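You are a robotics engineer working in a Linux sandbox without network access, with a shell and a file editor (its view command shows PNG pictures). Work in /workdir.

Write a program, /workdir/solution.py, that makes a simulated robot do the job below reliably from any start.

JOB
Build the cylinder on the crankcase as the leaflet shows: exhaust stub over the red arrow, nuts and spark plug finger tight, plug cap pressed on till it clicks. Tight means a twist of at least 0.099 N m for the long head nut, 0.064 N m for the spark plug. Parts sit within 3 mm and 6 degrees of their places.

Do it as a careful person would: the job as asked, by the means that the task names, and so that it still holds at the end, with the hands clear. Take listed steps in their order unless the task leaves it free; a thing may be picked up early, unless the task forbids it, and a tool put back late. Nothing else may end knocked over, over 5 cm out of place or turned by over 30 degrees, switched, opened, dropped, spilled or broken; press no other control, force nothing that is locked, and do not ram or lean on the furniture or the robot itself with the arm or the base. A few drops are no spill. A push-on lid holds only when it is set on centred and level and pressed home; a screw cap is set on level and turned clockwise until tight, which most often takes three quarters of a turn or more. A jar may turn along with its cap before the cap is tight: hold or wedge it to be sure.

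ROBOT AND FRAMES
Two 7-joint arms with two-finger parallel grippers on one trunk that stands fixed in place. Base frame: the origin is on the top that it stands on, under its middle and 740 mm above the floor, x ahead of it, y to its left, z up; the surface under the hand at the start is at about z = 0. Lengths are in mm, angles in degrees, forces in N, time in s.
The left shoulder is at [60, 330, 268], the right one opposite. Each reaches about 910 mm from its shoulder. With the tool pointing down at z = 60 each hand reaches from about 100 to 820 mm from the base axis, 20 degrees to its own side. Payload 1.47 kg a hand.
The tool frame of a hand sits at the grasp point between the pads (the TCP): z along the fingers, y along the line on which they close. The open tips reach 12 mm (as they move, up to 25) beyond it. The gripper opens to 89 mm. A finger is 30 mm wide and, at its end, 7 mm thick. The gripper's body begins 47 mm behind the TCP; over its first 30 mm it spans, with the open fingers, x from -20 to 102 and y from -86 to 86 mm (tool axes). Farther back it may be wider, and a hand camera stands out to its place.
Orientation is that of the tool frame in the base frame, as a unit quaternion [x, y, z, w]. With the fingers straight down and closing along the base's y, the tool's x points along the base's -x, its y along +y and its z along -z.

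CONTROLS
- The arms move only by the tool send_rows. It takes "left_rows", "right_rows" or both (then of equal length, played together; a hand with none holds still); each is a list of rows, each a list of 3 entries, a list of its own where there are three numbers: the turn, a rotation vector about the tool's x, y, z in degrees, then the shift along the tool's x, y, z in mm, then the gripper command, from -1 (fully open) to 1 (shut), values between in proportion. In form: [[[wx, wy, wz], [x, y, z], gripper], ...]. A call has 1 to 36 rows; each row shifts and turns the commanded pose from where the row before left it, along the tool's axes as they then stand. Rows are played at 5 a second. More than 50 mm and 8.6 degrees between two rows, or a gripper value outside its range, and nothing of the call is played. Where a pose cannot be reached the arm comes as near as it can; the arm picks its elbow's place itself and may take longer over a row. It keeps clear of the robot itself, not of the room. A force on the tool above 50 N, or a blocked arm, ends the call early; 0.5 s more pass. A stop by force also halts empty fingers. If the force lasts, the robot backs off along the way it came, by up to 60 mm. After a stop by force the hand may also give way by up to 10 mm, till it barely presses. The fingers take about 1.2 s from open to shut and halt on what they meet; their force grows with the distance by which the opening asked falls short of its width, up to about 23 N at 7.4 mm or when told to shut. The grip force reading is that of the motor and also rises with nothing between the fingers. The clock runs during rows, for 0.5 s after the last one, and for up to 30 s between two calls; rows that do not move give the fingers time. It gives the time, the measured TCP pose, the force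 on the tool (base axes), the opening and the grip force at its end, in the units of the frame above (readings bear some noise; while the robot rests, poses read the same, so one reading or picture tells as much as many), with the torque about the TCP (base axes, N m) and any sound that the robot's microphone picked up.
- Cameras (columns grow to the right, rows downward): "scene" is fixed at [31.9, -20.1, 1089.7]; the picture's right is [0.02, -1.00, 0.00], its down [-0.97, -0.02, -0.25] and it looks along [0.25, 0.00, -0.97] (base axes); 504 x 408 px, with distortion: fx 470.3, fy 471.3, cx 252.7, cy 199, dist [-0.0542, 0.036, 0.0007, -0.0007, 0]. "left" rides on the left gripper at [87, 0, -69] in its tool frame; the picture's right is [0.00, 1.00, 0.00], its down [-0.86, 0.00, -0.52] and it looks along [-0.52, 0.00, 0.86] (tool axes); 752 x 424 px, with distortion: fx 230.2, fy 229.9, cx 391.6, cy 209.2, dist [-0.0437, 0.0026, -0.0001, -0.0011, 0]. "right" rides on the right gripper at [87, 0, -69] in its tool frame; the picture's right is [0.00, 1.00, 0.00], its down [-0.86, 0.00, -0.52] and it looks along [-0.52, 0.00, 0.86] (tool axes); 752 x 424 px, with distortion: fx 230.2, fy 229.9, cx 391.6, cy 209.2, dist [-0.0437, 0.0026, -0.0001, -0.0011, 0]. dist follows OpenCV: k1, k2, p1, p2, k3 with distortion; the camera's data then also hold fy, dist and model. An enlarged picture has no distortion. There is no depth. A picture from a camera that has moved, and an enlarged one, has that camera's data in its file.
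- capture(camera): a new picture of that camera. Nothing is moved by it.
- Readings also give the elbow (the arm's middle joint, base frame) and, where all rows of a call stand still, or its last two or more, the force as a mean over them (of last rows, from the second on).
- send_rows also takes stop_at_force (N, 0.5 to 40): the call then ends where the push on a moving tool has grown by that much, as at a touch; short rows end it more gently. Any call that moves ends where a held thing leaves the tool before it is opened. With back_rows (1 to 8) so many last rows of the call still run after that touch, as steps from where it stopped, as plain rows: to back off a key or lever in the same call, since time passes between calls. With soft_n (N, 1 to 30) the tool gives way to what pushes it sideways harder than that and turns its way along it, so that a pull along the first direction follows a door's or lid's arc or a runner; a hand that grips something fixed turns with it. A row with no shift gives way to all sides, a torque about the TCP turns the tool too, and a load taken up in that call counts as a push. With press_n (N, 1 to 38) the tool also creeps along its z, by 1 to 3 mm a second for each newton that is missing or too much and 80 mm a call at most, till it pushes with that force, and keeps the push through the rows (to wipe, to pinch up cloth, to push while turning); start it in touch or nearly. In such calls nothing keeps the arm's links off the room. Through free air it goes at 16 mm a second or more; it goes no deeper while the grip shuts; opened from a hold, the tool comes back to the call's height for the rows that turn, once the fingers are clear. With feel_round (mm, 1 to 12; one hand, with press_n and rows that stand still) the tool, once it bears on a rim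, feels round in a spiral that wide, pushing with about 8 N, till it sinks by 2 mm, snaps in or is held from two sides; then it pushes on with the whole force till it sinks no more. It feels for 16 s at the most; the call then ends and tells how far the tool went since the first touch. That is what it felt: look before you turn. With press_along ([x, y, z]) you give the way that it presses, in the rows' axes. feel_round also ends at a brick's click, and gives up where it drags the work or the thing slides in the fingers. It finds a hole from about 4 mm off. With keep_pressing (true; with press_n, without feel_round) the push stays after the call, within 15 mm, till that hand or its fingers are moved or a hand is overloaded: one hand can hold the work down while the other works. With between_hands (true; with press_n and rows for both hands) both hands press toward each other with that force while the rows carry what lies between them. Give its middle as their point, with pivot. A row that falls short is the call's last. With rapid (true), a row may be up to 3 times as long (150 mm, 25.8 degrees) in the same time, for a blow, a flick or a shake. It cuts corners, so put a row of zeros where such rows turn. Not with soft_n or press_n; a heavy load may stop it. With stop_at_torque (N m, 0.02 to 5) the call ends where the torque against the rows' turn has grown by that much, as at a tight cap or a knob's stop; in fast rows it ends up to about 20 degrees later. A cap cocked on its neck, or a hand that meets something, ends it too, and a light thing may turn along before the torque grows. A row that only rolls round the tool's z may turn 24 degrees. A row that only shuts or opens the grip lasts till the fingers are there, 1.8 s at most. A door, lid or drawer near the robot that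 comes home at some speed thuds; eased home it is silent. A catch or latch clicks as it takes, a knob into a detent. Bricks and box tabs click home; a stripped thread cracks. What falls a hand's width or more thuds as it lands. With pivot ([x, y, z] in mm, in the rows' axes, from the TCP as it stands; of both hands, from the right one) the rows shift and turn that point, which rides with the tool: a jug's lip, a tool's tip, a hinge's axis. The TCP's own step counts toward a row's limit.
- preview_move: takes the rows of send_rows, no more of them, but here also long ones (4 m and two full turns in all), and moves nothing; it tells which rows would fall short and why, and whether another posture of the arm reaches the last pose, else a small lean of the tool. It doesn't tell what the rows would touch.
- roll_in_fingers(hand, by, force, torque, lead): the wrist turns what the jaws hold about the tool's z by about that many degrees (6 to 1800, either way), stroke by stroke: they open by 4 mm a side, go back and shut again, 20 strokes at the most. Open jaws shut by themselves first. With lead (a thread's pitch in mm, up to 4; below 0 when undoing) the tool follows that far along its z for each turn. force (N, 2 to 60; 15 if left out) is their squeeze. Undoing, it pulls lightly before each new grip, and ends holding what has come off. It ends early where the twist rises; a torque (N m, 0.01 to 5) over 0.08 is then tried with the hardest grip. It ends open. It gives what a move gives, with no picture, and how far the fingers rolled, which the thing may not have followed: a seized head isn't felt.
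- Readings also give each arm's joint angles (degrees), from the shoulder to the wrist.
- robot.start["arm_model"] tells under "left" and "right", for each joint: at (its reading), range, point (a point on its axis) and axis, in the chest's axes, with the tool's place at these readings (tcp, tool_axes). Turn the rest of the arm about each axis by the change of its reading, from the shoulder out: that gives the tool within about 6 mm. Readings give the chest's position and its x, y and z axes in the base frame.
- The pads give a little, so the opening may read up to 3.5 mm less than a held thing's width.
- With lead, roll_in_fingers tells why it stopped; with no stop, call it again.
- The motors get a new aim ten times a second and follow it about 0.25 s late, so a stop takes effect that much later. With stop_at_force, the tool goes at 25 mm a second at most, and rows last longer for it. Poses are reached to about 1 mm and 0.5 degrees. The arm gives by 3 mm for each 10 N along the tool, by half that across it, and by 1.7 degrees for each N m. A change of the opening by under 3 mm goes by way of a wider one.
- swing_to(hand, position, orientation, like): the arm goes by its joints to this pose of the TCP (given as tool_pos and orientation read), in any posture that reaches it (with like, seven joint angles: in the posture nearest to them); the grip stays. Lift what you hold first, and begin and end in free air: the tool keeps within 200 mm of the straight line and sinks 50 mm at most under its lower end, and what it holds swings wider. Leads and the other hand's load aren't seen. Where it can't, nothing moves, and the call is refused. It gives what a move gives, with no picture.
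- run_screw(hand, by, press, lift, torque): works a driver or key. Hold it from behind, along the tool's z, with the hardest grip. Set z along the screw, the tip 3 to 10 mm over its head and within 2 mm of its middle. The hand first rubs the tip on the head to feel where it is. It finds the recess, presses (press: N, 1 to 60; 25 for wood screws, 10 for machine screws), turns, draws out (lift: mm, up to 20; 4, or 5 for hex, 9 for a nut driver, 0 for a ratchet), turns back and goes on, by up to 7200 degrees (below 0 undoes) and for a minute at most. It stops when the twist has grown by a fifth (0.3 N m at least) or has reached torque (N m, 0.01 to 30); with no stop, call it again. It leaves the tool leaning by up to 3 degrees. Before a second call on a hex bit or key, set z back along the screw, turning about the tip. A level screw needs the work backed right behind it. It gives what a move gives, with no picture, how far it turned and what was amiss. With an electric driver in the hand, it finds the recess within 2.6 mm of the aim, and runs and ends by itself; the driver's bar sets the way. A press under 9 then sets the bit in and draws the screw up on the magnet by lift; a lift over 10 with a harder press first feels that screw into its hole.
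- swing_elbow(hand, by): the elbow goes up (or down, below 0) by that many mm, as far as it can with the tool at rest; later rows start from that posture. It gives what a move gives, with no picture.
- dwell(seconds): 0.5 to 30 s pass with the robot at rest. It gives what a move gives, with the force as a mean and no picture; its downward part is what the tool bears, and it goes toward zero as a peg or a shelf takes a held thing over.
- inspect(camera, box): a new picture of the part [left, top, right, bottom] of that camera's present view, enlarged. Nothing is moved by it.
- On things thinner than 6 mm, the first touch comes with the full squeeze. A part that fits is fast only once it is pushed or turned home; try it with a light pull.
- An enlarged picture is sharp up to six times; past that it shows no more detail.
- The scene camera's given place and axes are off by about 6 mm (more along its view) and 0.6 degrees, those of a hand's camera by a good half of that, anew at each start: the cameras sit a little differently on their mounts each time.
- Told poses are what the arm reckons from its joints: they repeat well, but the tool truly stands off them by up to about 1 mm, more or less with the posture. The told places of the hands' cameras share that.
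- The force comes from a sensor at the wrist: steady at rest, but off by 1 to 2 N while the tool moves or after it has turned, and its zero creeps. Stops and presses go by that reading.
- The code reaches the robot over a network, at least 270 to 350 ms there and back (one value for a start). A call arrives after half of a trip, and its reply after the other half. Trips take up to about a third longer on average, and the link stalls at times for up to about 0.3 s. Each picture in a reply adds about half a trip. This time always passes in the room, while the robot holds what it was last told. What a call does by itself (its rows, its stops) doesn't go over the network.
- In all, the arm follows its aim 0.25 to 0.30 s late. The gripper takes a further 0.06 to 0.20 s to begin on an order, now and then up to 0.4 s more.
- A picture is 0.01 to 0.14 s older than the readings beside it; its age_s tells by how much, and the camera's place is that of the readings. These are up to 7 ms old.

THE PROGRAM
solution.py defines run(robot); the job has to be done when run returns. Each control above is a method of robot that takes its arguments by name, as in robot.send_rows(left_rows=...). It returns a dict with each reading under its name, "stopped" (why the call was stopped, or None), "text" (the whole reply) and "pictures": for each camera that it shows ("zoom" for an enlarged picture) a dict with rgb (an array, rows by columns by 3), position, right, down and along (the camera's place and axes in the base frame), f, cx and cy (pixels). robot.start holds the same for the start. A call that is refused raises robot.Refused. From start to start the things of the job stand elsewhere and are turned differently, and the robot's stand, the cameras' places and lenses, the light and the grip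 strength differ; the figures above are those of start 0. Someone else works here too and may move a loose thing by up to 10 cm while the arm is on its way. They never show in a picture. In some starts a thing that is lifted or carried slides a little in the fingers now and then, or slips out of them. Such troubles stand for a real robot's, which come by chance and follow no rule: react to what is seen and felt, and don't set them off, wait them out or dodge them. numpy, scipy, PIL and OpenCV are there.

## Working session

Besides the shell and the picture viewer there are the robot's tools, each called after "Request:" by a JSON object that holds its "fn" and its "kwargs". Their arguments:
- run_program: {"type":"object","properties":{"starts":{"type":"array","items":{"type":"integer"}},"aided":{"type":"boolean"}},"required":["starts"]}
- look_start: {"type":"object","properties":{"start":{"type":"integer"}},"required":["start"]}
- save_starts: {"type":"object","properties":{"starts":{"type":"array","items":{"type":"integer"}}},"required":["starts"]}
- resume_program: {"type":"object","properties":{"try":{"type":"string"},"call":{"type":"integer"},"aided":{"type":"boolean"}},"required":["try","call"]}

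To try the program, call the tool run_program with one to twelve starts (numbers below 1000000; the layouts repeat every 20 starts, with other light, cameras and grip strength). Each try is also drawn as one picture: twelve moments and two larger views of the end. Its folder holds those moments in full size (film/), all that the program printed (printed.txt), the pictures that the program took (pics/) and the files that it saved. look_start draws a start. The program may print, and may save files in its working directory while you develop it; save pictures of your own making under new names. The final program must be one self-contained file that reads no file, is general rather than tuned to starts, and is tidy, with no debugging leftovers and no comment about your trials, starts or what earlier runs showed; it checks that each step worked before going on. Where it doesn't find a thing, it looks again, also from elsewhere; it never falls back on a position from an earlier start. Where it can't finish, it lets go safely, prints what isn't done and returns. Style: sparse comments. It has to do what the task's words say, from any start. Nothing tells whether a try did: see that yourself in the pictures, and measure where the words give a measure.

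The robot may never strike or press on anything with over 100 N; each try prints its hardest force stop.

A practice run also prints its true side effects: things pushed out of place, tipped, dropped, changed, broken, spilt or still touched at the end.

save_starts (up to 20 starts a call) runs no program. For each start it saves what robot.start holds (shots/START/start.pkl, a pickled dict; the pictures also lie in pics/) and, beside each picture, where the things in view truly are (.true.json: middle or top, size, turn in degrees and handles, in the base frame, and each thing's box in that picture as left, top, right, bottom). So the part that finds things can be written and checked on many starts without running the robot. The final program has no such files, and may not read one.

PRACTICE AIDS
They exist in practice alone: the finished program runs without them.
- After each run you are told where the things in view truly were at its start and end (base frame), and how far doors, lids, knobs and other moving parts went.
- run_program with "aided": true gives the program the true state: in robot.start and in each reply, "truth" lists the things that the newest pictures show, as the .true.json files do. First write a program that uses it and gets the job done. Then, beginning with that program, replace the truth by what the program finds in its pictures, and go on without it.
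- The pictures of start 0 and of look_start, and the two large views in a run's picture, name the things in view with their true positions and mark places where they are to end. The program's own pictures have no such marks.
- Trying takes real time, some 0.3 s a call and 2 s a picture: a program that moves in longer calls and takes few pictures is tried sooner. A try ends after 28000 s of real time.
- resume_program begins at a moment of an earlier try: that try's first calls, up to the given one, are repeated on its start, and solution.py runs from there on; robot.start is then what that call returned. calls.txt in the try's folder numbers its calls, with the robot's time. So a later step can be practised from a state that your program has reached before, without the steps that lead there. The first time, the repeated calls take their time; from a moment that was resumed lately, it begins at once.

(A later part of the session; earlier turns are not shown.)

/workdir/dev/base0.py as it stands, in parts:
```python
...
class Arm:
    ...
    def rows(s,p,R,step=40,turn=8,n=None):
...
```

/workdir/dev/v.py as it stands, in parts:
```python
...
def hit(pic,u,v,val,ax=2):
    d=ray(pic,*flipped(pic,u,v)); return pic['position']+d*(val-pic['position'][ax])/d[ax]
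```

View /workdir/view/a.png

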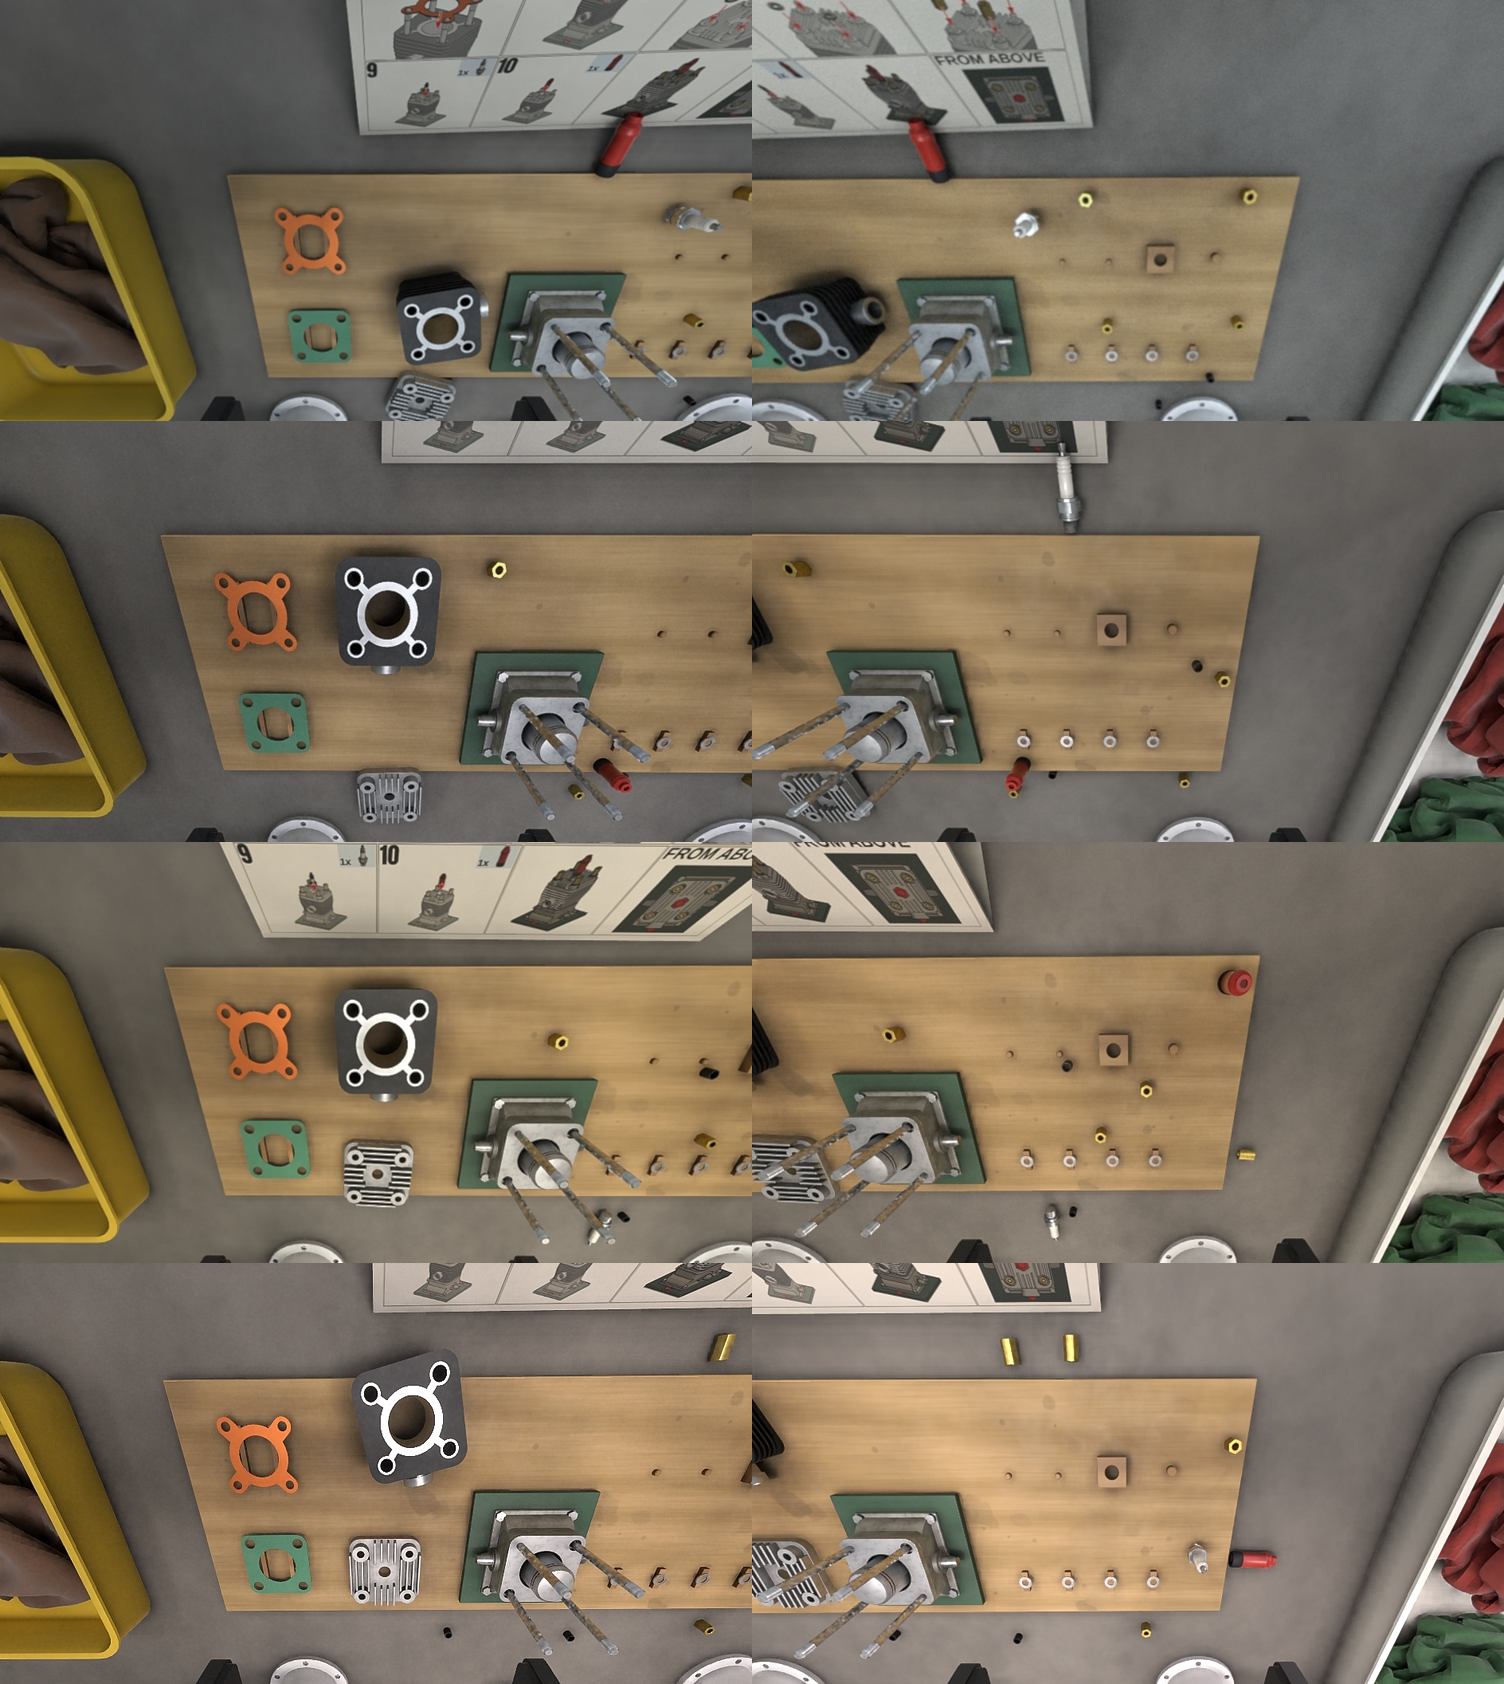

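```bash
cd /workdir; mkdir -p src
cat > src/10_geom.py <<'E'
"""Builds the cylinder on the crankcase with two arms and their hand cameras."""
from functools import lru_cache

import cv2
import numpy as np
from scipy.optimize import least_squares
from scipy.spatial.transform import Rotation

X, Y, Z = np.eye(3)


# Geometry. A pose is a 4 x 4 matrix; lengths are in mm, angles in degrees.

def unit(v):
    v = np.asarray(v, float)
    return v / np.maximum(np.linalg.norm(v, axis=-1, keepdims=True), 1e-9)


def norm(v):
    return float(np.linalg.norm(v))


def wrap(angle, period=360):
    return (angle + period / 2) % period - period / 2


def pose(place=(0, 0, 0), turn=(0, 0, 0)):
    T = np.eye(4)
    T[:3, :3] = Rotation.from_rotvec(np.radians(turn)).as_matrix()
    T[:3, 3] = place
    return T


def spin(axis, angle):
    return pose(turn=axis * angle)


def placed(T, place):
    T = T.copy()
    T[:3, 3] = place
    return T


def shifted(T, by):
    return placed(T, T[:3, 3] + by)


def apply(T, points):
    return np.asarray(points, float) @ T[:3, :3].T + T[:3, 3]


def inv(T):
    return np.linalg.inv(T)


def turn_of(T):
    return Rotation.from_matrix(T[:3, :3]).as_rotvec(degrees=True)


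def heading(v):
    return float(np.degrees(np.arctan2(v[1], v[0])))


def angle_between(a, b):
    return float(np.degrees(np.arccos(np.clip(unit(a) @ unit(b), -1, 1))))


def tilt_of(T):
    return angle_between(T[:3, 2], Z)


def levelled(T):
    return placed(spin(unit(np.cross(T[:3, 2], Z)), tilt_of(T)) @ T, T[:3, 3])


def between(A, B, share):
    return placed(A @ pose(turn=turn_of(inv(A) @ B) * share), A[:3, 3] + (B - A)[:3, 3] * share)


def hand_down(place, facing, lean=0):
    """Tool pose with the camera on the side given by facing; lean lifts that side."""
    return pose(place) @ spin(Z, facing) @ spin(X, 180) @ spin(Y, lean)


def ring(radius, sides=32):
    a = np.arange(sides) * 2 * np.pi / sides
    return radius * np.c_[np.cos(a), np.sin(a)]


def oblong(hx, hy, corner=0):
    a = np.radians(np.linspace(0, 90, 6 if corner else 1))
    return np.vstack([np.c_[sx * (hx - corner) + corner * np.cos(a + k * np.pi / 2),
                            sy * (hy - corner) + corner * np.sin(a + k * np.pi / 2)]
                      for k, (sx, sy) in enumerate(((1, 1), (-1, 1), (-1, -1), (1, -1)))])


class Shape:
    """Convex solids, and edges as rows of (start, end, normal, other normal)."""

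    def __init__(self, solids=(), edges=np.zeros((0, 4, 3)), sharp=np.zeros(0, bool)):
        self.solids, self.edges, self.sharp = list(solids), edges, sharp
        self.samples = {}

    def __add__(self, other):
        return Shape(self.solids + other.solids, np.vstack([self.edges, other.edges]),
                     np.r_[self.sharp, other.sharp])

    def at(self, T):
        R = T[:3, :3].T
        solids = [(apply(T, corners), normals @ R, offsets + normals @ R @ T[:3, 3])
                  for corners, normals, offsets in self.solids]
        edges = self.edges @ R
        edges[:, :2] += T[:3, 3]
        return Shape(solids, edges, self.sharp)

    def copies(self, places):
        return sum((self.at(pose([x, y, 0])) for x, y in places), Shape())

    def plain(self):
        return Shape(self.solids)

    def corners(self):
        return np.vstack([solid[0] for solid in self.solids])

    def hides(self, points, eye):
        hidden = np.zeros(len(points), bool)
        rays = unit(eye - points)
        length = np.linalg.norm(eye - points, axis=1)
        for _, normals, offsets in self.solids:
            slope = rays @ normals.T + 1e-9
            t = (offsets - 0.08 - points @ normals.T) / slope
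            enter = np.where(slope < 0, t, 0).max(1).clip(0)
            hidden |= enter < np.minimum(np.where(slope > 0, t, 1e9).min(1), length)
        return hidden

    def clearance(self, points, enough=15.0):
        for corners, normals, offsets in self.solids:
            near = ((points > corners.min(0) - max(enough, 0))
                    & (points < corners.max(0) + max(enough, 0))).all(1)
            if near.any():
                enough = min(enough, (points[near] @ normals.T - offsets).max(1).min())
        return enough

    def outline(self, eye, step):
        """Points and tangents of the edges that show from eye."""
        if step not in self.samples:
            along = self.edges[:, 1] - self.edges[:, 0]
            ends = np.r_[0, np.cumsum(np.linalg.norm(along, axis=1))]
            s = np.arange(step / 2, ends[-1], step)
            k = np.searchsorted(ends, s) - 1
            tangents = unit(along)[k]
            self.samples[step] = k, self.edges[k, 0] + tangents * (s - ends[k])[:, None], tangents
        k, points, tangents = self.samples[step]
        front = np.einsum('ijk,ik->ij', self.edges[:, 2:], eye - self.edges[:, 0]) > 0
        shows = np.where(self.sharp, front.any(1), front[:, 0] != front[:, 1])[k]
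        shows[shows] = ~self.hides(points[shows], eye)
        return points[shows], tangents[shows]


def prism(section, low, high, taper=1.0, rim=True):
    n = len(section)
    a, b = np.c_[section, np.full(n, low)], np.c_[section * taper, np.full(n, high)]
    a2, b2 = np.roll(a, -1, 0), np.roll(b, -1, 0)
    side, up = unit(np.cross(a2 - a, b - a)), np.tile(Z, (n, 1))
    edges = np.vstack([np.stack([a, a2, side, -up], 1), np.stack([b, b2, side, up], 1),
                       np.stack([a, b, side, np.roll(side, 1, 0)], 1)])
    solid = np.vstack([a, b]), np.vstack([side, Z, -Z]), np.r_[(side * a).sum(1), high, -low]
    return Shape([solid], edges, np.repeat([rim, rim, n <= 6], n))


def box(x0, x1, y0, y1, z0, z1):
    return prism(np.array([[x1, y1], [x0, y1], [x0, y0], [x1, y0]], float), z0, z1)


def lathe(*profile):
    """A turned part from (height, radius) pairs; only its steps count as sharp."""
    shape = Shape()
    for k, ((z0, r0), (z1, r1)) in enumerate(zip(profile, profile[1:])):
        if z1 > z0:
            piece = prism(ring(r0), z0, z1, r1 / r0)
            piece.sharp[:32] = k == 0 or profile[k - 1][0] == z0
            piece.sharp[32:64] = k + 2 == len(profile) or profile[k + 2][0] == z1
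            shape += piece
    return shape


def drawn(loop, height, normal=Z, closed=True):
    a = np.c_[loop, np.full(len(loop), height)]
    n = np.tile(normal, (len(a), 1))
    edges = np.stack([a, np.roll(a, -1, 0), n, n], 1)[:len(a) - (not closed)]
    return Shape((), edges, np.ones(len(edges), bool))
E
cat > src/30_vision.py <<'E'


# Pictures, and fitting shapes to their edges.

class View:
    def __init__(self, picture, mount=np.eye(4), cover=Shape()):
        self.rgb = picture['rgb'].astype(np.float32)
        self.f, self.centre = picture['f'], np.array([picture['cx'], picture['cy']])
        self.told = camera_pose(picture)
        self.camera = self.told @ mount
        self.cover = cover
        self.soft = cv2.GaussianBlur(np.sqrt(self.rgb + 12) * 20, (0, 0), 0.9)
        self.fields = {}

    @property
    def eye(self):
        return self.camera[:3, 3]

    def project(self, points):
        local = (points - self.eye) @ self.camera[:3, :3]
        return self.f * local[..., :2] / np.maximum(local[..., 2:], 1) + self.centre

    def ray(self, pixels):
        flat = (np.asarray(pixels, float) - self.centre) / self.f
        return unit(flat @ self.camera[:3, :2].T + self.camera[:3, 2])

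    def on_level(self, pixels, height):
        ray = self.ray(pixels)
        return self.eye + ray * (height - self.eye[2]) / np.minimum(ray[..., 2:], -0.01)

    def scale(self, point):
        return self.f / max((point - self.eye) @ self.camera[:3, 2], 1)

    def holds(self, pixels, margin=4):
        return ((pixels > margin) & (pixels < np.array(self.rgb.shape[1::-1]) - margin)).all(-1)

    def mask(self, shape):
        mask = np.zeros(self.rgb.shape[:2], np.uint8)
        for corners, _, _ in shape.solids:
            if ((corners - self.eye) @ self.camera[:3, 2]).min() > 5:
                cv2.fillConvexPoly(mask, cv2.convexHull(np.int32(self.project(corners).round())), 1)
        return mask

    def field(self, blur):
        """Edge directions as doubled angles, of even strength, spread over blur pixels."""
        blur = max(1, round(blur))
        if blur not in self.fields:
            gy, gx = np.gradient(self.soft, axis=(0, 1))
            xx, yy, xy = (gx * gx).sum(2), (gy * gy).sum(2), (gx * gy).sum(2)
            field = np.dstack([xx - yy, 2 * xy]) / (xx + yy + 30)[..., None]
            self.fields[blur] = cv2.GaussianBlur(field, (0, 0), blur)
        return self.fields[blur]

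    def outline(self, shape, T):
        step = 2.0 ** round(np.log2(5 / self.scale(T[:3, 3])))
        points, tangents = shape.outline(apply(inv(T), self.eye), step)
        points, tangents = apply(T, points), tangents @ T[:3, :3].T
        shows = self.holds(self.project(points))
        shows[shows] = ~self.cover.hides(points[shows], self.eye)
        points, tangents = points[shows], tangents[shows]
        pixels = self.project(points)
        along = unit(self.project(points + 0.1 * tangents) - pixels)
        return points, pixels, along, along[:, ::-1] * [1, -1], shows.sum() / max(len(shows), 1)

    def edge_offsets(self, pixels, along, across, reach):
        """For each pixel, the way across to the likeliest edge, and whether there is one."""
        s = np.arange(-reach - 2, reach + 3)
        grid = pixels[:, None] + across[:, None] * s[:, None]
        strip = sum(sample(self.soft, grid + along[:, None] * t) for t in (-2, -1, 0, 1, 2)) / 5
        slope = np.linalg.norm(strip[:, 2:] - strip[:, :-2], axis=2) / 2
        before, here, after = slope[:, :-2], slope[:, 1:-1], slope[:, 2:]
        peak = (here >= before) & (here > after) & (here > 2.5)
        merit = peak * here / (here + 10) * np.exp(-(s[2:-2] / reach) ** 2)
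        best = np.arange(len(pixels)), merit.argmax(1)
        bend = np.minimum(before + after - 2 * here, -1e-6)[best]
        return s[2:-2][best[1]] + np.clip((before - after)[best] / (2 * bend), -1, 1), peak[best]


def camera_pose(picture):
    T = pose(picture['position'])
    axes = np.array([picture['right'], picture['down'], picture['along']]).T
    T[:3, :3] = Rotation.from_matrix(axes).as_matrix()
    return T


def sample(image, pixels):
    return cv2.remap(image, pixels.astype(np.float32), None, cv2.INTER_LINEAR,
                     borderMode=cv2.BORDER_REPLICATE)


FLAT = (50, 50, 0.001, 0.001, 0.001, 30)
FREE = (50, 50, 50, 30, 30, 30)


def refine(view, shape, T, slack=FLAT, reach=2.5, axes=np.eye(3), prior=None):
    """Fits the pose to edges within reach; slack is its freedom along and about the axes."""
    prior = T if prior is None else prior
    stiffness = np.kron(np.eye(2), axes.T) / np.array(slack)[:, None]
    widest = max(3, reach * view.scale(T[:3, 3]))
    for width in np.r_[np.geomspace(widest, 3, 6), 3]:
        points, pixels, along, across, _ = view.outline(shape, T)
        if len(points) < 10:
            break
        offsets, found = view.edge_offsets(pixels, along, across, int(width))
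        edge = pixels + across * offsets[:, None]
        plane = unit(np.cross(view.ray(edge), view.ray(edge + along)))
        plane *= view.f / np.linalg.norm(points - view.eye, axis=1)[:, None]
        local = apply(inv(T), points)
        for spread in (width, width / 2, width / 4):
            points = apply(T, local)
            miss = ((points - view.eye) * plane).sum(1)
            weight = found / np.sqrt(1 + (miss / spread) ** 2) / (1 + width / 2)
            J = np.c_[plane, np.radians(np.cross(points - T[:3, 3], plane))]
            drift = np.r_[(T - prior)[:3, 3], turn_of(T @ inv(prior))]
            step = -np.linalg.lstsq(np.vstack([J * weight[:, None], stiffness]),
                                    np.r_[miss * weight, stiffness @ drift], rcond=None)[0]
            T = placed(pose(turn=step[3:]) @ T, T[:3, 3] + step[:3])
    return T


def match(view, shape, T):
    """The share of the shape's edges that the picture bears out."""
    points, pixels, along, across, shown = view.outline(shape, T)
    if len(points) < 15:
        return 0.0
    offsets, found = view.edge_offsets(pixels, along, across, 4)
    c, s = sample(view.field(1), pixels[None])[0].T
    aligned = c * (across[:, 0] ** 2 - across[:, 1] ** 2) + 2 * s * across.prod(1) > 0.7 * np.hypot(c, s)
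    close = np.abs(offsets) < 1.0 + 0.08 * view.scale(T[:3, 3])
    return float((found & close & aligned).mean() * min(1, shown / 0.3))


def sweep(view, shape, T, span, step, axes=(X, Y)):
    """The best place for the shape on a grid round T, with its score."""
    points, _, _, across, shown = view.outline(shape, T)
    if len(points) < 10:
        return 0.0, T
    keep = np.unique(np.linspace(0, len(points) - 1, 250).astype(int))
    points, across = points[keep], across[keep]
    line = np.arange(-int(span / step), int(span / step) + 1) * step
    moves = (line[:, None, None] * axes[0] + line[None, :, None] * axes[1]).reshape(-1, 3)
    field = view.field(0.6 * step * view.scale(T[:3, 3]))
    values = sample(field, view.project(points + moves[:, None]))
    doubled = np.c_[across[:, 0] ** 2 - across[:, 1] ** 2, 2 * across.prod(1)]
    score = (values * doubled).sum(2).mean(1) * min(1, shown / 0.3)
    return float(score.max()), shifted(T, moves[score.argmax()])


def locate(view, shape, guesses, span, step, slack=FLAT, tries=3):
    swept = sorted((sweep(view, shape, T, span, step) for T in guesses), key=lambda found: -found[0])
    fits = [refine(view, shape, T, slack, 1.5 * step) for _, T in swept[:tries]]
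    return max(((match(view, shape, T), T) for T in fits), key=lambda found: found[0])
E
cat > src/20_models.py <<'E'


# The things of the job. The crankcase's frame lies on the table, its arrow pointing along -x.

STUDS = np.array([[-29, 29], [29, -29], [29, 29], [-29, -29]], float)
BOARD_TOP, PLATE_TOP, DECK, STUD_TOP = 10.0, 20.0, 72.0, 176.0
ARROW = np.array([[-57, 15], [-70, 0], [-57, -15]], float)

PLATE = prism(oblong(72, 70), BOARD_TOP, PLATE_TOP) + drawn(ARROW, PLATE_TOP + 0.3)
STUD = lathe((DECK, 4), (STUD_TOP - 1.5, 4), (STUD_TOP, 2.6)) + prism(ring(4.1), 159.9, 160.1)
CRANKCASE = (PLATE + STUD.copies(STUDS)
             + prism(oblong(55, 46), PLATE_TOP, 30).plain()
             + prism(oblong(50, 40), 30, 66, np.array([0.8, 1])).plain()
             + box(-14, 14, -64, 64, 26, 52).plain()
             + prism(oblong(40, 40, 11), 66, DECK)
             + drawn(ring(23), DECK) + drawn(ring(6.2), DECK).copies(STUDS[:2])
             + lathe((DECK, 20), (103, 20), (107, 17)))
E
cat > dev/lib.py <<'E'
import glob, pickle, sys, json, time
for f in sorted(glob.glob('/workdir/src/*.py')): exec(compile(open(f).read(),f,'exec'))
np.set_printoptions(precision=2,suppress=True,linewidth=170)
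def overlay(view,items,name=None,k=1,flip=False):
    im=cv2.resize(view.rgb.astype('u1')[:,:,::-1],None,fx=k,fy=k,interpolation=cv2.INTER_CUBIC).copy()
    for shape,T in items:
        pts,px,al,ac,_=view.outline(shape,T)
        if len(px)==0: continue
        off,fo=view.edge_offsets(px,al,ac,4)
        for p,o,f in zip(px,off,fo):
            cv2.circle(im,tuple(int(v) for v in ((p+.5)*k-.5)*16),12,(0,255,0) if f and abs(o)<1.3 else (255,0,255),-1,cv2.LINE_AA,4)
    if flip: im=im[::-1,::-1]
    if name: cv2.imwrite(f'/workdir/view/{name}.png',im)
    return im
def ps(T): return f'{T[:3,3]} yaw {heading(T[:3,0]):.1f} tilt {tilt_of(T):.1f}'
E
cat > dev/t1.py <<'E'
exec(open('/workdir/dev/lib.py').read())
L=pickle.load(open('runs/005_start0/log.pkl','rb'))
for n in L:
    if n.endswith('_all') and not n.startswith('hand'):
        v=View(L[n]); t=time.time()
        m,T=locate(v,CRANKCASE,[pose([250,-10,0])],12,2,FREE)
        T=refine(v,CRANKCASE,T,FREE)
        print(n,round(m,2),round(match(v,CRANKCASE,T),2),ps(T),round(time.time()-t,2)); overlay(v,[(CRANKCASE,T)],n,2,True)
E
python3 dev/t1.py; python3 - <<'E'
import cv2,numpy as np
cv2.imwrite('view/a.png',np.hstack([cv2.imread(f'view/{n}.png')[:,370:1130] for n in ('right0_all','right135_all')]))
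E
```

```text
right0_all 0.8 0.8 [255.57 -10.51  -0.13] yaw 0.1 tilt 0.4 0.22
right45_all 0.77 0.77 [253.75 -14.48  -0.18] yaw 0.1 tilt 0.3 0.21
right90_all 0.76 0.76 [249.79 -15.99  -0.38] yaw 0.1 tilt 0.3 0.19
right135_all 0.75 0.75 [246.41 -14.19  -0.54] yaw 0.1 tilt 0.1 0.14
right180_all 0.74 0.74 [244.49 -10.57  -0.93] yaw 0.2 tilt 0.2 0.18
right225_all 0.76 0.76 [246.5   -6.63  -0.35] yaw 0.0 tilt 0.3 0.19
right270_all 0.77 0.77 [250.31  -5.33  -0.52] yaw 0.0 tilt 0.4 0.17
left270_all 0.76 0.76 [254.18  -4.71   2.89] yaw 0.3 tilt 0.3 0.22
left225_all 0.76 0.76 [256.04  -8.6    2.66] yaw 0.3 tilt 0.3 0.22
left180_all 0.78 0.77 [254.6  -12.49   2.6 ] yaw 0.3 tilt 0.2 0.24
left135_all 0.76 0.76 [250.79 -14.58   2.83] yaw 0.3 tilt 0.2 0.22
left90_all 0.74 0.74 [246.51 -13.08   2.55] yaw 0.3 tilt 0.2 0.22
left45_all 0.77 0.77 [244.71  -8.85   2.73] yaw 0.3 tilt 0.3 0.31
left0_all 0.8 0.8 [246.02  -5.11   3.1 ] yaw 0.3 tilt 0.3 0.32
```

View /workdir/view/a.png

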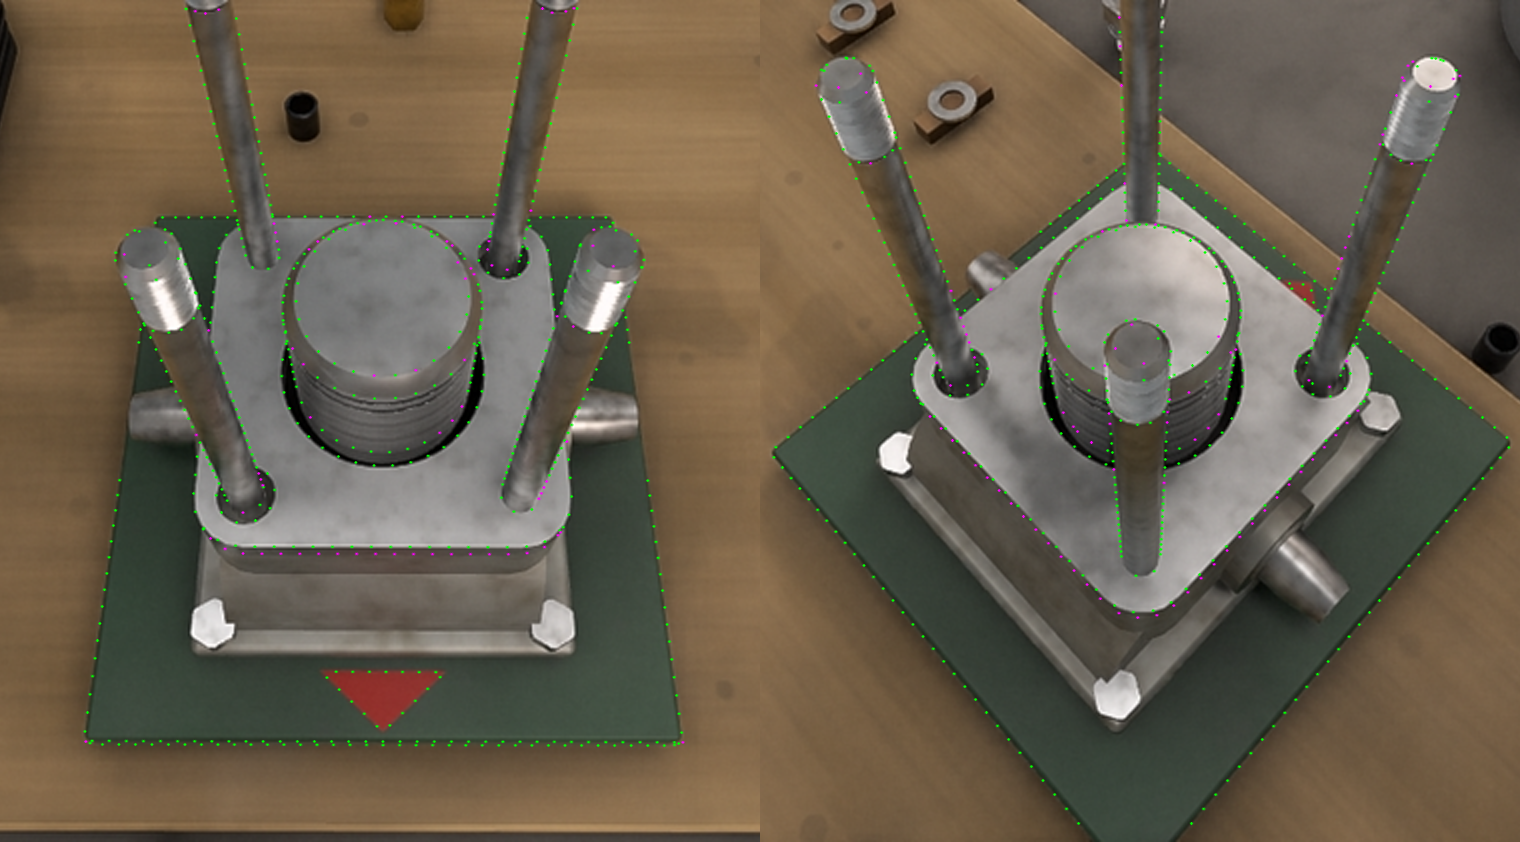

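```bash
cd /workdir; sed -i 's/prism(oblong(50, 40), 30, 66, /prism(oblong(50, 40), 30, 64, /; s/prism(oblong(40, 40, 11), 66, DECK)/prism(oblong(40, 40, 11), 64, DECK).plain() + drawn(oblong(40, 40, 11), DECK)/' src/20_models.py
cat >> src/30_vision.py <<'E'


def calibrate(views, fits):
    """The camera's seat on its mount and the crankcase's pose that make the views agree."""
    marks = np.vstack([np.c_[STUDS, np.full(4, STUD_TOP)], np.c_[2 * STUDS, np.full(4, PLATE_TOP)]])
    seen = [apply(inv(view.camera) @ T, marks) for view, T in zip(views, fits)]

    def unpack(x):
        return pose(x[:3], x[3:6]), pose([x[6], x[7], 0], Z * x[8])

    def misses(x):
        mount, case = unpack(x)
        gaps = [apply(view.told @ mount, local) - apply(case, marks) for view, local in zip(views, seen)]
        return np.r_[np.ravel(gaps), x[:3] / 8, x[3:6]]

    result = least_squares(misses, np.r_[np.zeros(6), fits[0][:2, 3], heading(fits[0][:3, 0])])
    return *unpack(result.x), np.abs(result.fun[:-6]).max()
E
cat > dev/t1.py <<'E'
exec(open('/workdir/dev/lib.py').read())
MO={}
for d,C in [('005_start0',[250,-10,0])]+[(f'006_start{s}',None) for s in (7,9,16,17)]:
  L=pickle.load(open(f'runs/{d}/log.pkl','rb')); C=L.get('C',C)
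  for side in ('left','right'):
    vs=[View(L[n]) for n in L if n.startswith(side) and not n.endswith('tips')]
    fs=[locate(v,CRANKCASE,[pose(C)],14,2,FREE) for v in vs]
    mo,case,err=calibrate(vs,[f[1] for f in fs]); MO[int(d.split('start')[1]),side]=mo
    print(d,side,np.array([f[0] for f in fs]),mo[:3,3],turn_of(mo),ps(shifted(case,-np.array(C))),round(err,2))
    print('    ',*[apply(v.told@mo@inv(v.told)@f[1],[0,0,176])-apply(case,[0,0,176]) for v,f in zip(vs,fs)])
pickle.dump(MO,open('dev/mounts.pkl','wb'))
L=pickle.load(open('runs/004_start0/log.pkl','rb'))
def side(n,c,zs=(-5,70),half=20,k=10):
    v=View(L[n],MO[0,'right']); c=np.array(c,float); r=unit(np.cross(c-v.eye,Z))
    P=c+r*(np.arange(-half*k,half*k)/k)[None,:,None]+Z*(np.arange(zs[1]*k,zs[0]*k,-1)/k)[:,None,None]
    return sample(v.rgb,v.project(P))
def top(v,z,x=(0,600),y=(-600,600),k=1.5):
    xs=np.arange(x[1],x[0],-1/k); ys=np.arange(y[1],y[0],-1/k)
    P=np.stack(np.broadcast_arrays(xs[:,None],ys[None],z),-1); px=v.project(P)
    return sample(v.rgb,px)*v.holds(px)[...,None]
L=pickle.load(open('runs/006_start9/log.pkl','rb'))
a,b=[top(View(L['survey_'+s],MO[9,s]),10) for s in ('left','right')]
a[:,840:]=b[:,840:]; cv2.imwrite('view/a.png',a[:,:,::-1])
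vl,vr=[View(L['survey_'+s],MO[9,s]) for s in ('left','right')]
o=np.array([0,1263]); o2=np.array([752,1263]); C=L['C']
print('board',[v.on_level(np.array(p)-oo,10)-C for v,oo,p in ((vl,o,(164,1381)),(vl,o,(226,1611)),(vr,o2,(1256,1379)),(vr,o2,(1221,1609)))])
print('holder',[vr.on_level(np.array(p)-o2,z)-C for p,z in (((1098,1458),22),((1126,1487),22),((1009,1476),15),((1058,1475),15),((1172,1470),20))])
print('base',[vr.on_level(np.array(p)-o2,10) for p in ((1195,1657),)], vl.on_level(np.array((310,1658))-o,10))
E
python3 dev/t1.py
```

```text
005_start0 left [0.79 0.74 0.81 0.8  0.75 0.81 0.83] [-2.72  1.68  4.09] [-0.1  -0.23  0.05] [0.33 1.04 0.  ] yaw 0.1 tilt 0.0 2.34
     [ 0.03 -0.09  0.42] [ 0.26  0.04 -1.74] [0.08 0.09 0.09] [0.04 0.03 0.39] [-0.06  0.01  0.  ] [0.06 0.24 0.28] [-0.03 -0.2   0.56]
005_start0 right [0.83 0.82 0.77 0.81 0.77 0.81 0.78] [-0.72 -3.56 -2.89] [0.15 0.14 0.13] [-0.14 -0.49  0.  ] yaw 0.0 tilt 0.0 0.69
     [-0.12  0.21  0.28] [-0.21  0.04  0.26] [-0.33  0.13  0.02] [ 0.04  0.09 -0.09] [-0.4  -0.08 -0.5 ] [-0.19  0.15  0.11] [-0.18 -0.11 -0.09]
006_start7 left [0.8  0.82 0.8 ] [ 1.76 -4.01 -1.  ] [-0.06 -0.   -0.05] [0.63 0.48 0.  ] yaw 0.0 tilt 0.0 0.25
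     [-0.16 -0.07 -0.08] [-0.12  0.13  0.13] [ 0.01  0.01 -0.04]
006_start7 right [0.76 0.81 0.8 ] [-1.51  2.3   1.96] [-0.1  -0.1  -0.04] [-0.6   0.62  0.  ] yaw 0.3 tilt 0.0 0.33
     [-0.03 -0.1  -0.04] [-0.14 -0.17  0.11] [-0.14 -0.21 -0.07]
006_start9 left [0.8  0.83 0.81] [-0.64  1.15  0.17] [-0.37  0.01  0.02] [-0.49 -0.    0.  ] yaw 0.2 tilt 0.0 0.26
     [-0.08  0.01  0.07] [-0.06  0.07  0.15] [-0.04  0.03 -0.22]
006_start9 right [0.76 0.83 0.82] [-0.29  1.18 -0.69] [-0.2   0.19  0.12] [ 1.85 -0.51  0.  ] yaw 0.1 tilt 0.0 0.3
     [ 0.06  0.07 -0.01] [-0.14  0.04  0.08] [-0.04 -0.07 -0.07]
006_start16 left [0.77 0.78 0.78] [-0.8   1.21 -2.28] [-0.13 -0.07 -0.  ] [-0.3  0.6  0. ] yaw 0.0 tilt 0.0 0.41
     [-0.07 -0.    0.24] [ 0.29  0.09 -0.  ] [ 0.29 -0.14 -0.24]
006_start16 right [0.71 0.77 0.75] [-3.53 -3.77  0.28] [-0.06  0.    0.09] [-0.87 -0.76  0.  ] yaw -0.0 tilt 0.0 0.47
     [ 0.01 -0.01  0.19] [ 0.16 -0.09  0.14] [ 0.2  -0.   -0.33]
006_start17 left [0.8  0.81 0.82] [ 1.42 -0.82  6.28] [-0.1  -0.11 -0.14] [-0.69 -0.24  0.  ] yaw -0.1 tilt 0.0 0.37
     [-0.15  0.16  0.31] [ 0.09  0.02 -0.22] [-0.09 -0.14 -0.08]
006_start17 right [0.74 0.79 0.81] [1.27 0.04 5.14] [-0.04  0.07  0.  ] [0.66 0.08 0.  ] yaw 0.1 tilt 0.0 0.39
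     [-0.01 -0.16  0.14] [ 0.11 -0.14  0.14] [ 0.01 -0.09 -0.27]
board [array([177.15, 387.62,  10.  ]), array([-90.78, 388.41,  10.  ]), array([ 180.54, -388.84,   10.  ]), array([ -85.76, -392.14,   10.  ])]
holder [array([ 110.74, -231.71,   22.  ]), array([  81.03, -261.12,   22.  ]), array([  91.6 , -132.63,   15.  ]), array([  92.49, -186.51,   15.  ]), array([  98.2, -310.8,   20. ])]
base [array([ 128.53, -324.84,   10.  ])] [124.2  320.39  10.  ][ WARN:0@5.143] global loadsave.cpp:1063 imwrite_ Unsupported depth image for selected encoder is fallbacked to CV_8U.
```

```bash
cd /workdir
cat >> src/20_models.py <<'E'


def eared_ring():
    a = np.radians(np.linspace(-90, 90, 13))
    b = np.radians(np.linspace(16.9, 73.1, 8))
    quarter = np.vstack([np.c_[41 + 9 * np.cos(a), 9 * np.sin(a)], 31 * np.c_[np.cos(b), np.sin(b)]])
    return np.vstack([quarter @ spin(Z, -90 * k)[:2, :2] for k in range(4)])


def bore(radius, low, high):
    return drawn(ring(radius), high) + drawn(ring(radius), low, -Z)


def head_fins():
    half = Shape()
    for y, x0, x1 in ((4, 18, 42.5), (-4, 18, 42.5), (11.7, 15.3, 42.5), (-11.7, 15.3, 42.5),
                      (20, -21, 21), (27.4, -19, 19), (35, -20, 20), (42, -26.5, 26.5)):
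        half += box(x0, x1, y - 1, y + 1, 12, 24).plain()
        half += drawn(oblong((x1 - x0) / 2, 1) + [(x0 + x1) / 2, y], 24)
    return half + half.at(spin(Z, 180))


DOWEL = lathe((0, 5.5), (14, 5.5)) + bore(4.4, 0, 14)
WASHER = lathe((0, 8), (1.6, 8)) + bore(4.3, 0, 1.6)
NUT = prism(ring(7.5, 6), 0, 20) + bore(3.7, 0, 20)
PLUG = (lathe((0, 7), (11, 7), (11, 9.7), (17, 9.7)) + prism(ring(12, 6), 17, 26)
        + lathe((26, 9), (28, 8), (28, 6.2), (54, 5.6), (54, 2.4), (58, 2.4), (59, 3.1), (64, 3.1)))
CAP = (lathe((0, 10), (13, 10), (13, 9.1), (40, 9.1), (42, 10), (47, 9.3), (50, 6.3), (50, 6.2), (56, 6.2))
       + drawn(ring(3.3), 56))
BASE_GASKET = (prism(oblong(40, 40, 11), 0, 1).plain() + drawn(oblong(40, 40, 11), 1)
               + drawn(ring(23), 1) + drawn(ring(6.2), 1).copies(STUDS))
HEAD_GASKET = ((prism(ring(31), 0, 1) + prism(ring(9), 0, 1).copies(STUDS)).plain()
               + drawn(eared_ring(), 1) + drawn(ring(20.8), 1) + drawn(ring(4.7), 1).copies(STUDS))
STUB = lathe((40, 13), (53, 13), (53, 15), (61, 15)) + drawn(ring(10), 61)
STUB = STUB.at(pose([0, 0, 26], -90 * Y))
BARREL = (prism(oblong(40, 40, 12.5), 0, 66, 45 / 40).plain() + drawn(oblong(45, 45, 14), 66) + STUB
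          + drawn(ring(20.5), 66) + drawn(ring(27), 66)
          + (drawn(ring(6), 66) + drawn(ring(8.1), 66)).copies(STUDS))
HEAD = (prism(oblong(44, 44, 14), 0, 12) + drawn(ring(7.5), 12) + head_fins()
        + (prism(ring(9.8), 12, 24) + drawn(ring(4.7), 24)).copies(STUDS))
E
cat > dev/t2.py <<'E'
exec(open('/workdir/dev/lib.py').read())
MO=pickle.load(open('dev/mounts.pkl','rb'))
L=pickle.load(open('runs/004_start0/log.pkl','rb'))
ims=[]
for n,sh,c,yaws in (('washer',WASHER,[210,-195,17],[0]),('cap',CAP,[332,-173,10],[0]),('plug',PLUG,[138,-126,0],range(0,60,10)),('nut',NUT,[307,-322,10],range(0,60,10)),('dowel',DOWEL,[363,17,10],[0]),('nut2',NUT,[413,-17,10],range(0,60,10)),
   ('green',BASE_GASKET,[233,295,17],[0]),('copper',HEAD_GASKET,[360,295,17],[0]),('barrel',BARREL,[367,160,10],range(0,360,10)),('barrel2',BARREL,[367,160,10],range(0,360,10)),('head',HEAD,[233,173,10],range(0,180,6))):
    v=View(L[n],MO[0,'left' if c[1]>100 else 'right']); t=time.time()
    m,T=locate(v,sh,[pose(c,Z*y) for y in yaws],8,1)
    t=time.time()-t
    F=refine(v,sh,T,FREE,1)
    print(n,round(m,2),ps(shifted(T,-np.array(c))),'| free',round(match(v,sh,F),2),ps(shifted(F,-np.array(c))),round(t,2))
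    im=overlay(v,[(sh,T)],None,1.5,True)
    if n in('cap','plug','nut','barrel2','head','washer'): ims.append(im[:,290:850])
cv2.imwrite('view/a.png',np.vstack([np.hstack(ims[:3]),np.hstack(ims[3:])]))
E
python3 dev/t2.py
```

```text
washer 0.89 [-0.33 -0.23 -0.  ] yaw 5.3 tilt 0.0 | free 0.91 [-0.02 -0.2  -0.93] yaw 9.7 tilt 2.3 0.07
cap 0.34 [-0.14 -0.15  0.  ] yaw 4.4 tilt 0.0 | free 0.58 [-3.9  -0.81  3.54] yaw 3.4 tilt 0.9 0.08
plug 0.47 [-0.46 -0.79 -0.  ] yaw 30.4 tilt 0.0 | free 0.5 [ 0.07  0.14 -1.64] yaw 30.1 tilt 0.7 0.15
nut 0.54 [-0.29  0.35 -0.  ] yaw 16.4 tilt 0.0 | free 0.73 [-0.25 -3.12 -6.74] yaw 6.8 tilt 1.6 0.12
dowel 0.69 [-0.32 -1.38 -0.  ] yaw -34.6 tilt 0.0 | free 0.9 [-0.5   4.43 -5.27] yaw -32.6 tilt 1.7 0.06
nut2 0.55 [-0.49 -0.99 -0.  ] yaw 28.6 tilt 0.0 | free 0.71 [ 0.58  2.15 -4.28] yaw 28.6 tilt 1.3 0.1
green 1.0 [-0.31  0.59  0.  ] yaw 0.1 tilt 0.0 | free 1.0 [-0.32  0.57  0.07] yaw 0.1 tilt 0.0 0.07
copper 0.52 [-0.33  0.41  0.  ] yaw 0.1 tilt 0.0 | free 0.52 [-0.33  0.4  -0.  ] yaw 0.1 tilt 0.1 0.07
barrel 0.84 [-0.04  0.72 -0.  ] yaw 90.1 tilt 0.0 | free 0.87 [-0.35  0.75 -0.39] yaw 90.1 tilt 0.4 0.27
barrel2 0.65 [-0.75  1.38 -0.  ] yaw 90.1 tilt 0.0 | free 0.75 [-0.4   1.42 -0.53] yaw 90.2 tilt 0.3 0.27
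head 0.81 [-0.21  0.89 -0.  ] yaw 32.2 tilt 0.0 | free 0.89 [ 0.04  0.37 -1.24] yaw 32.2 tilt 0.5 0.48
```

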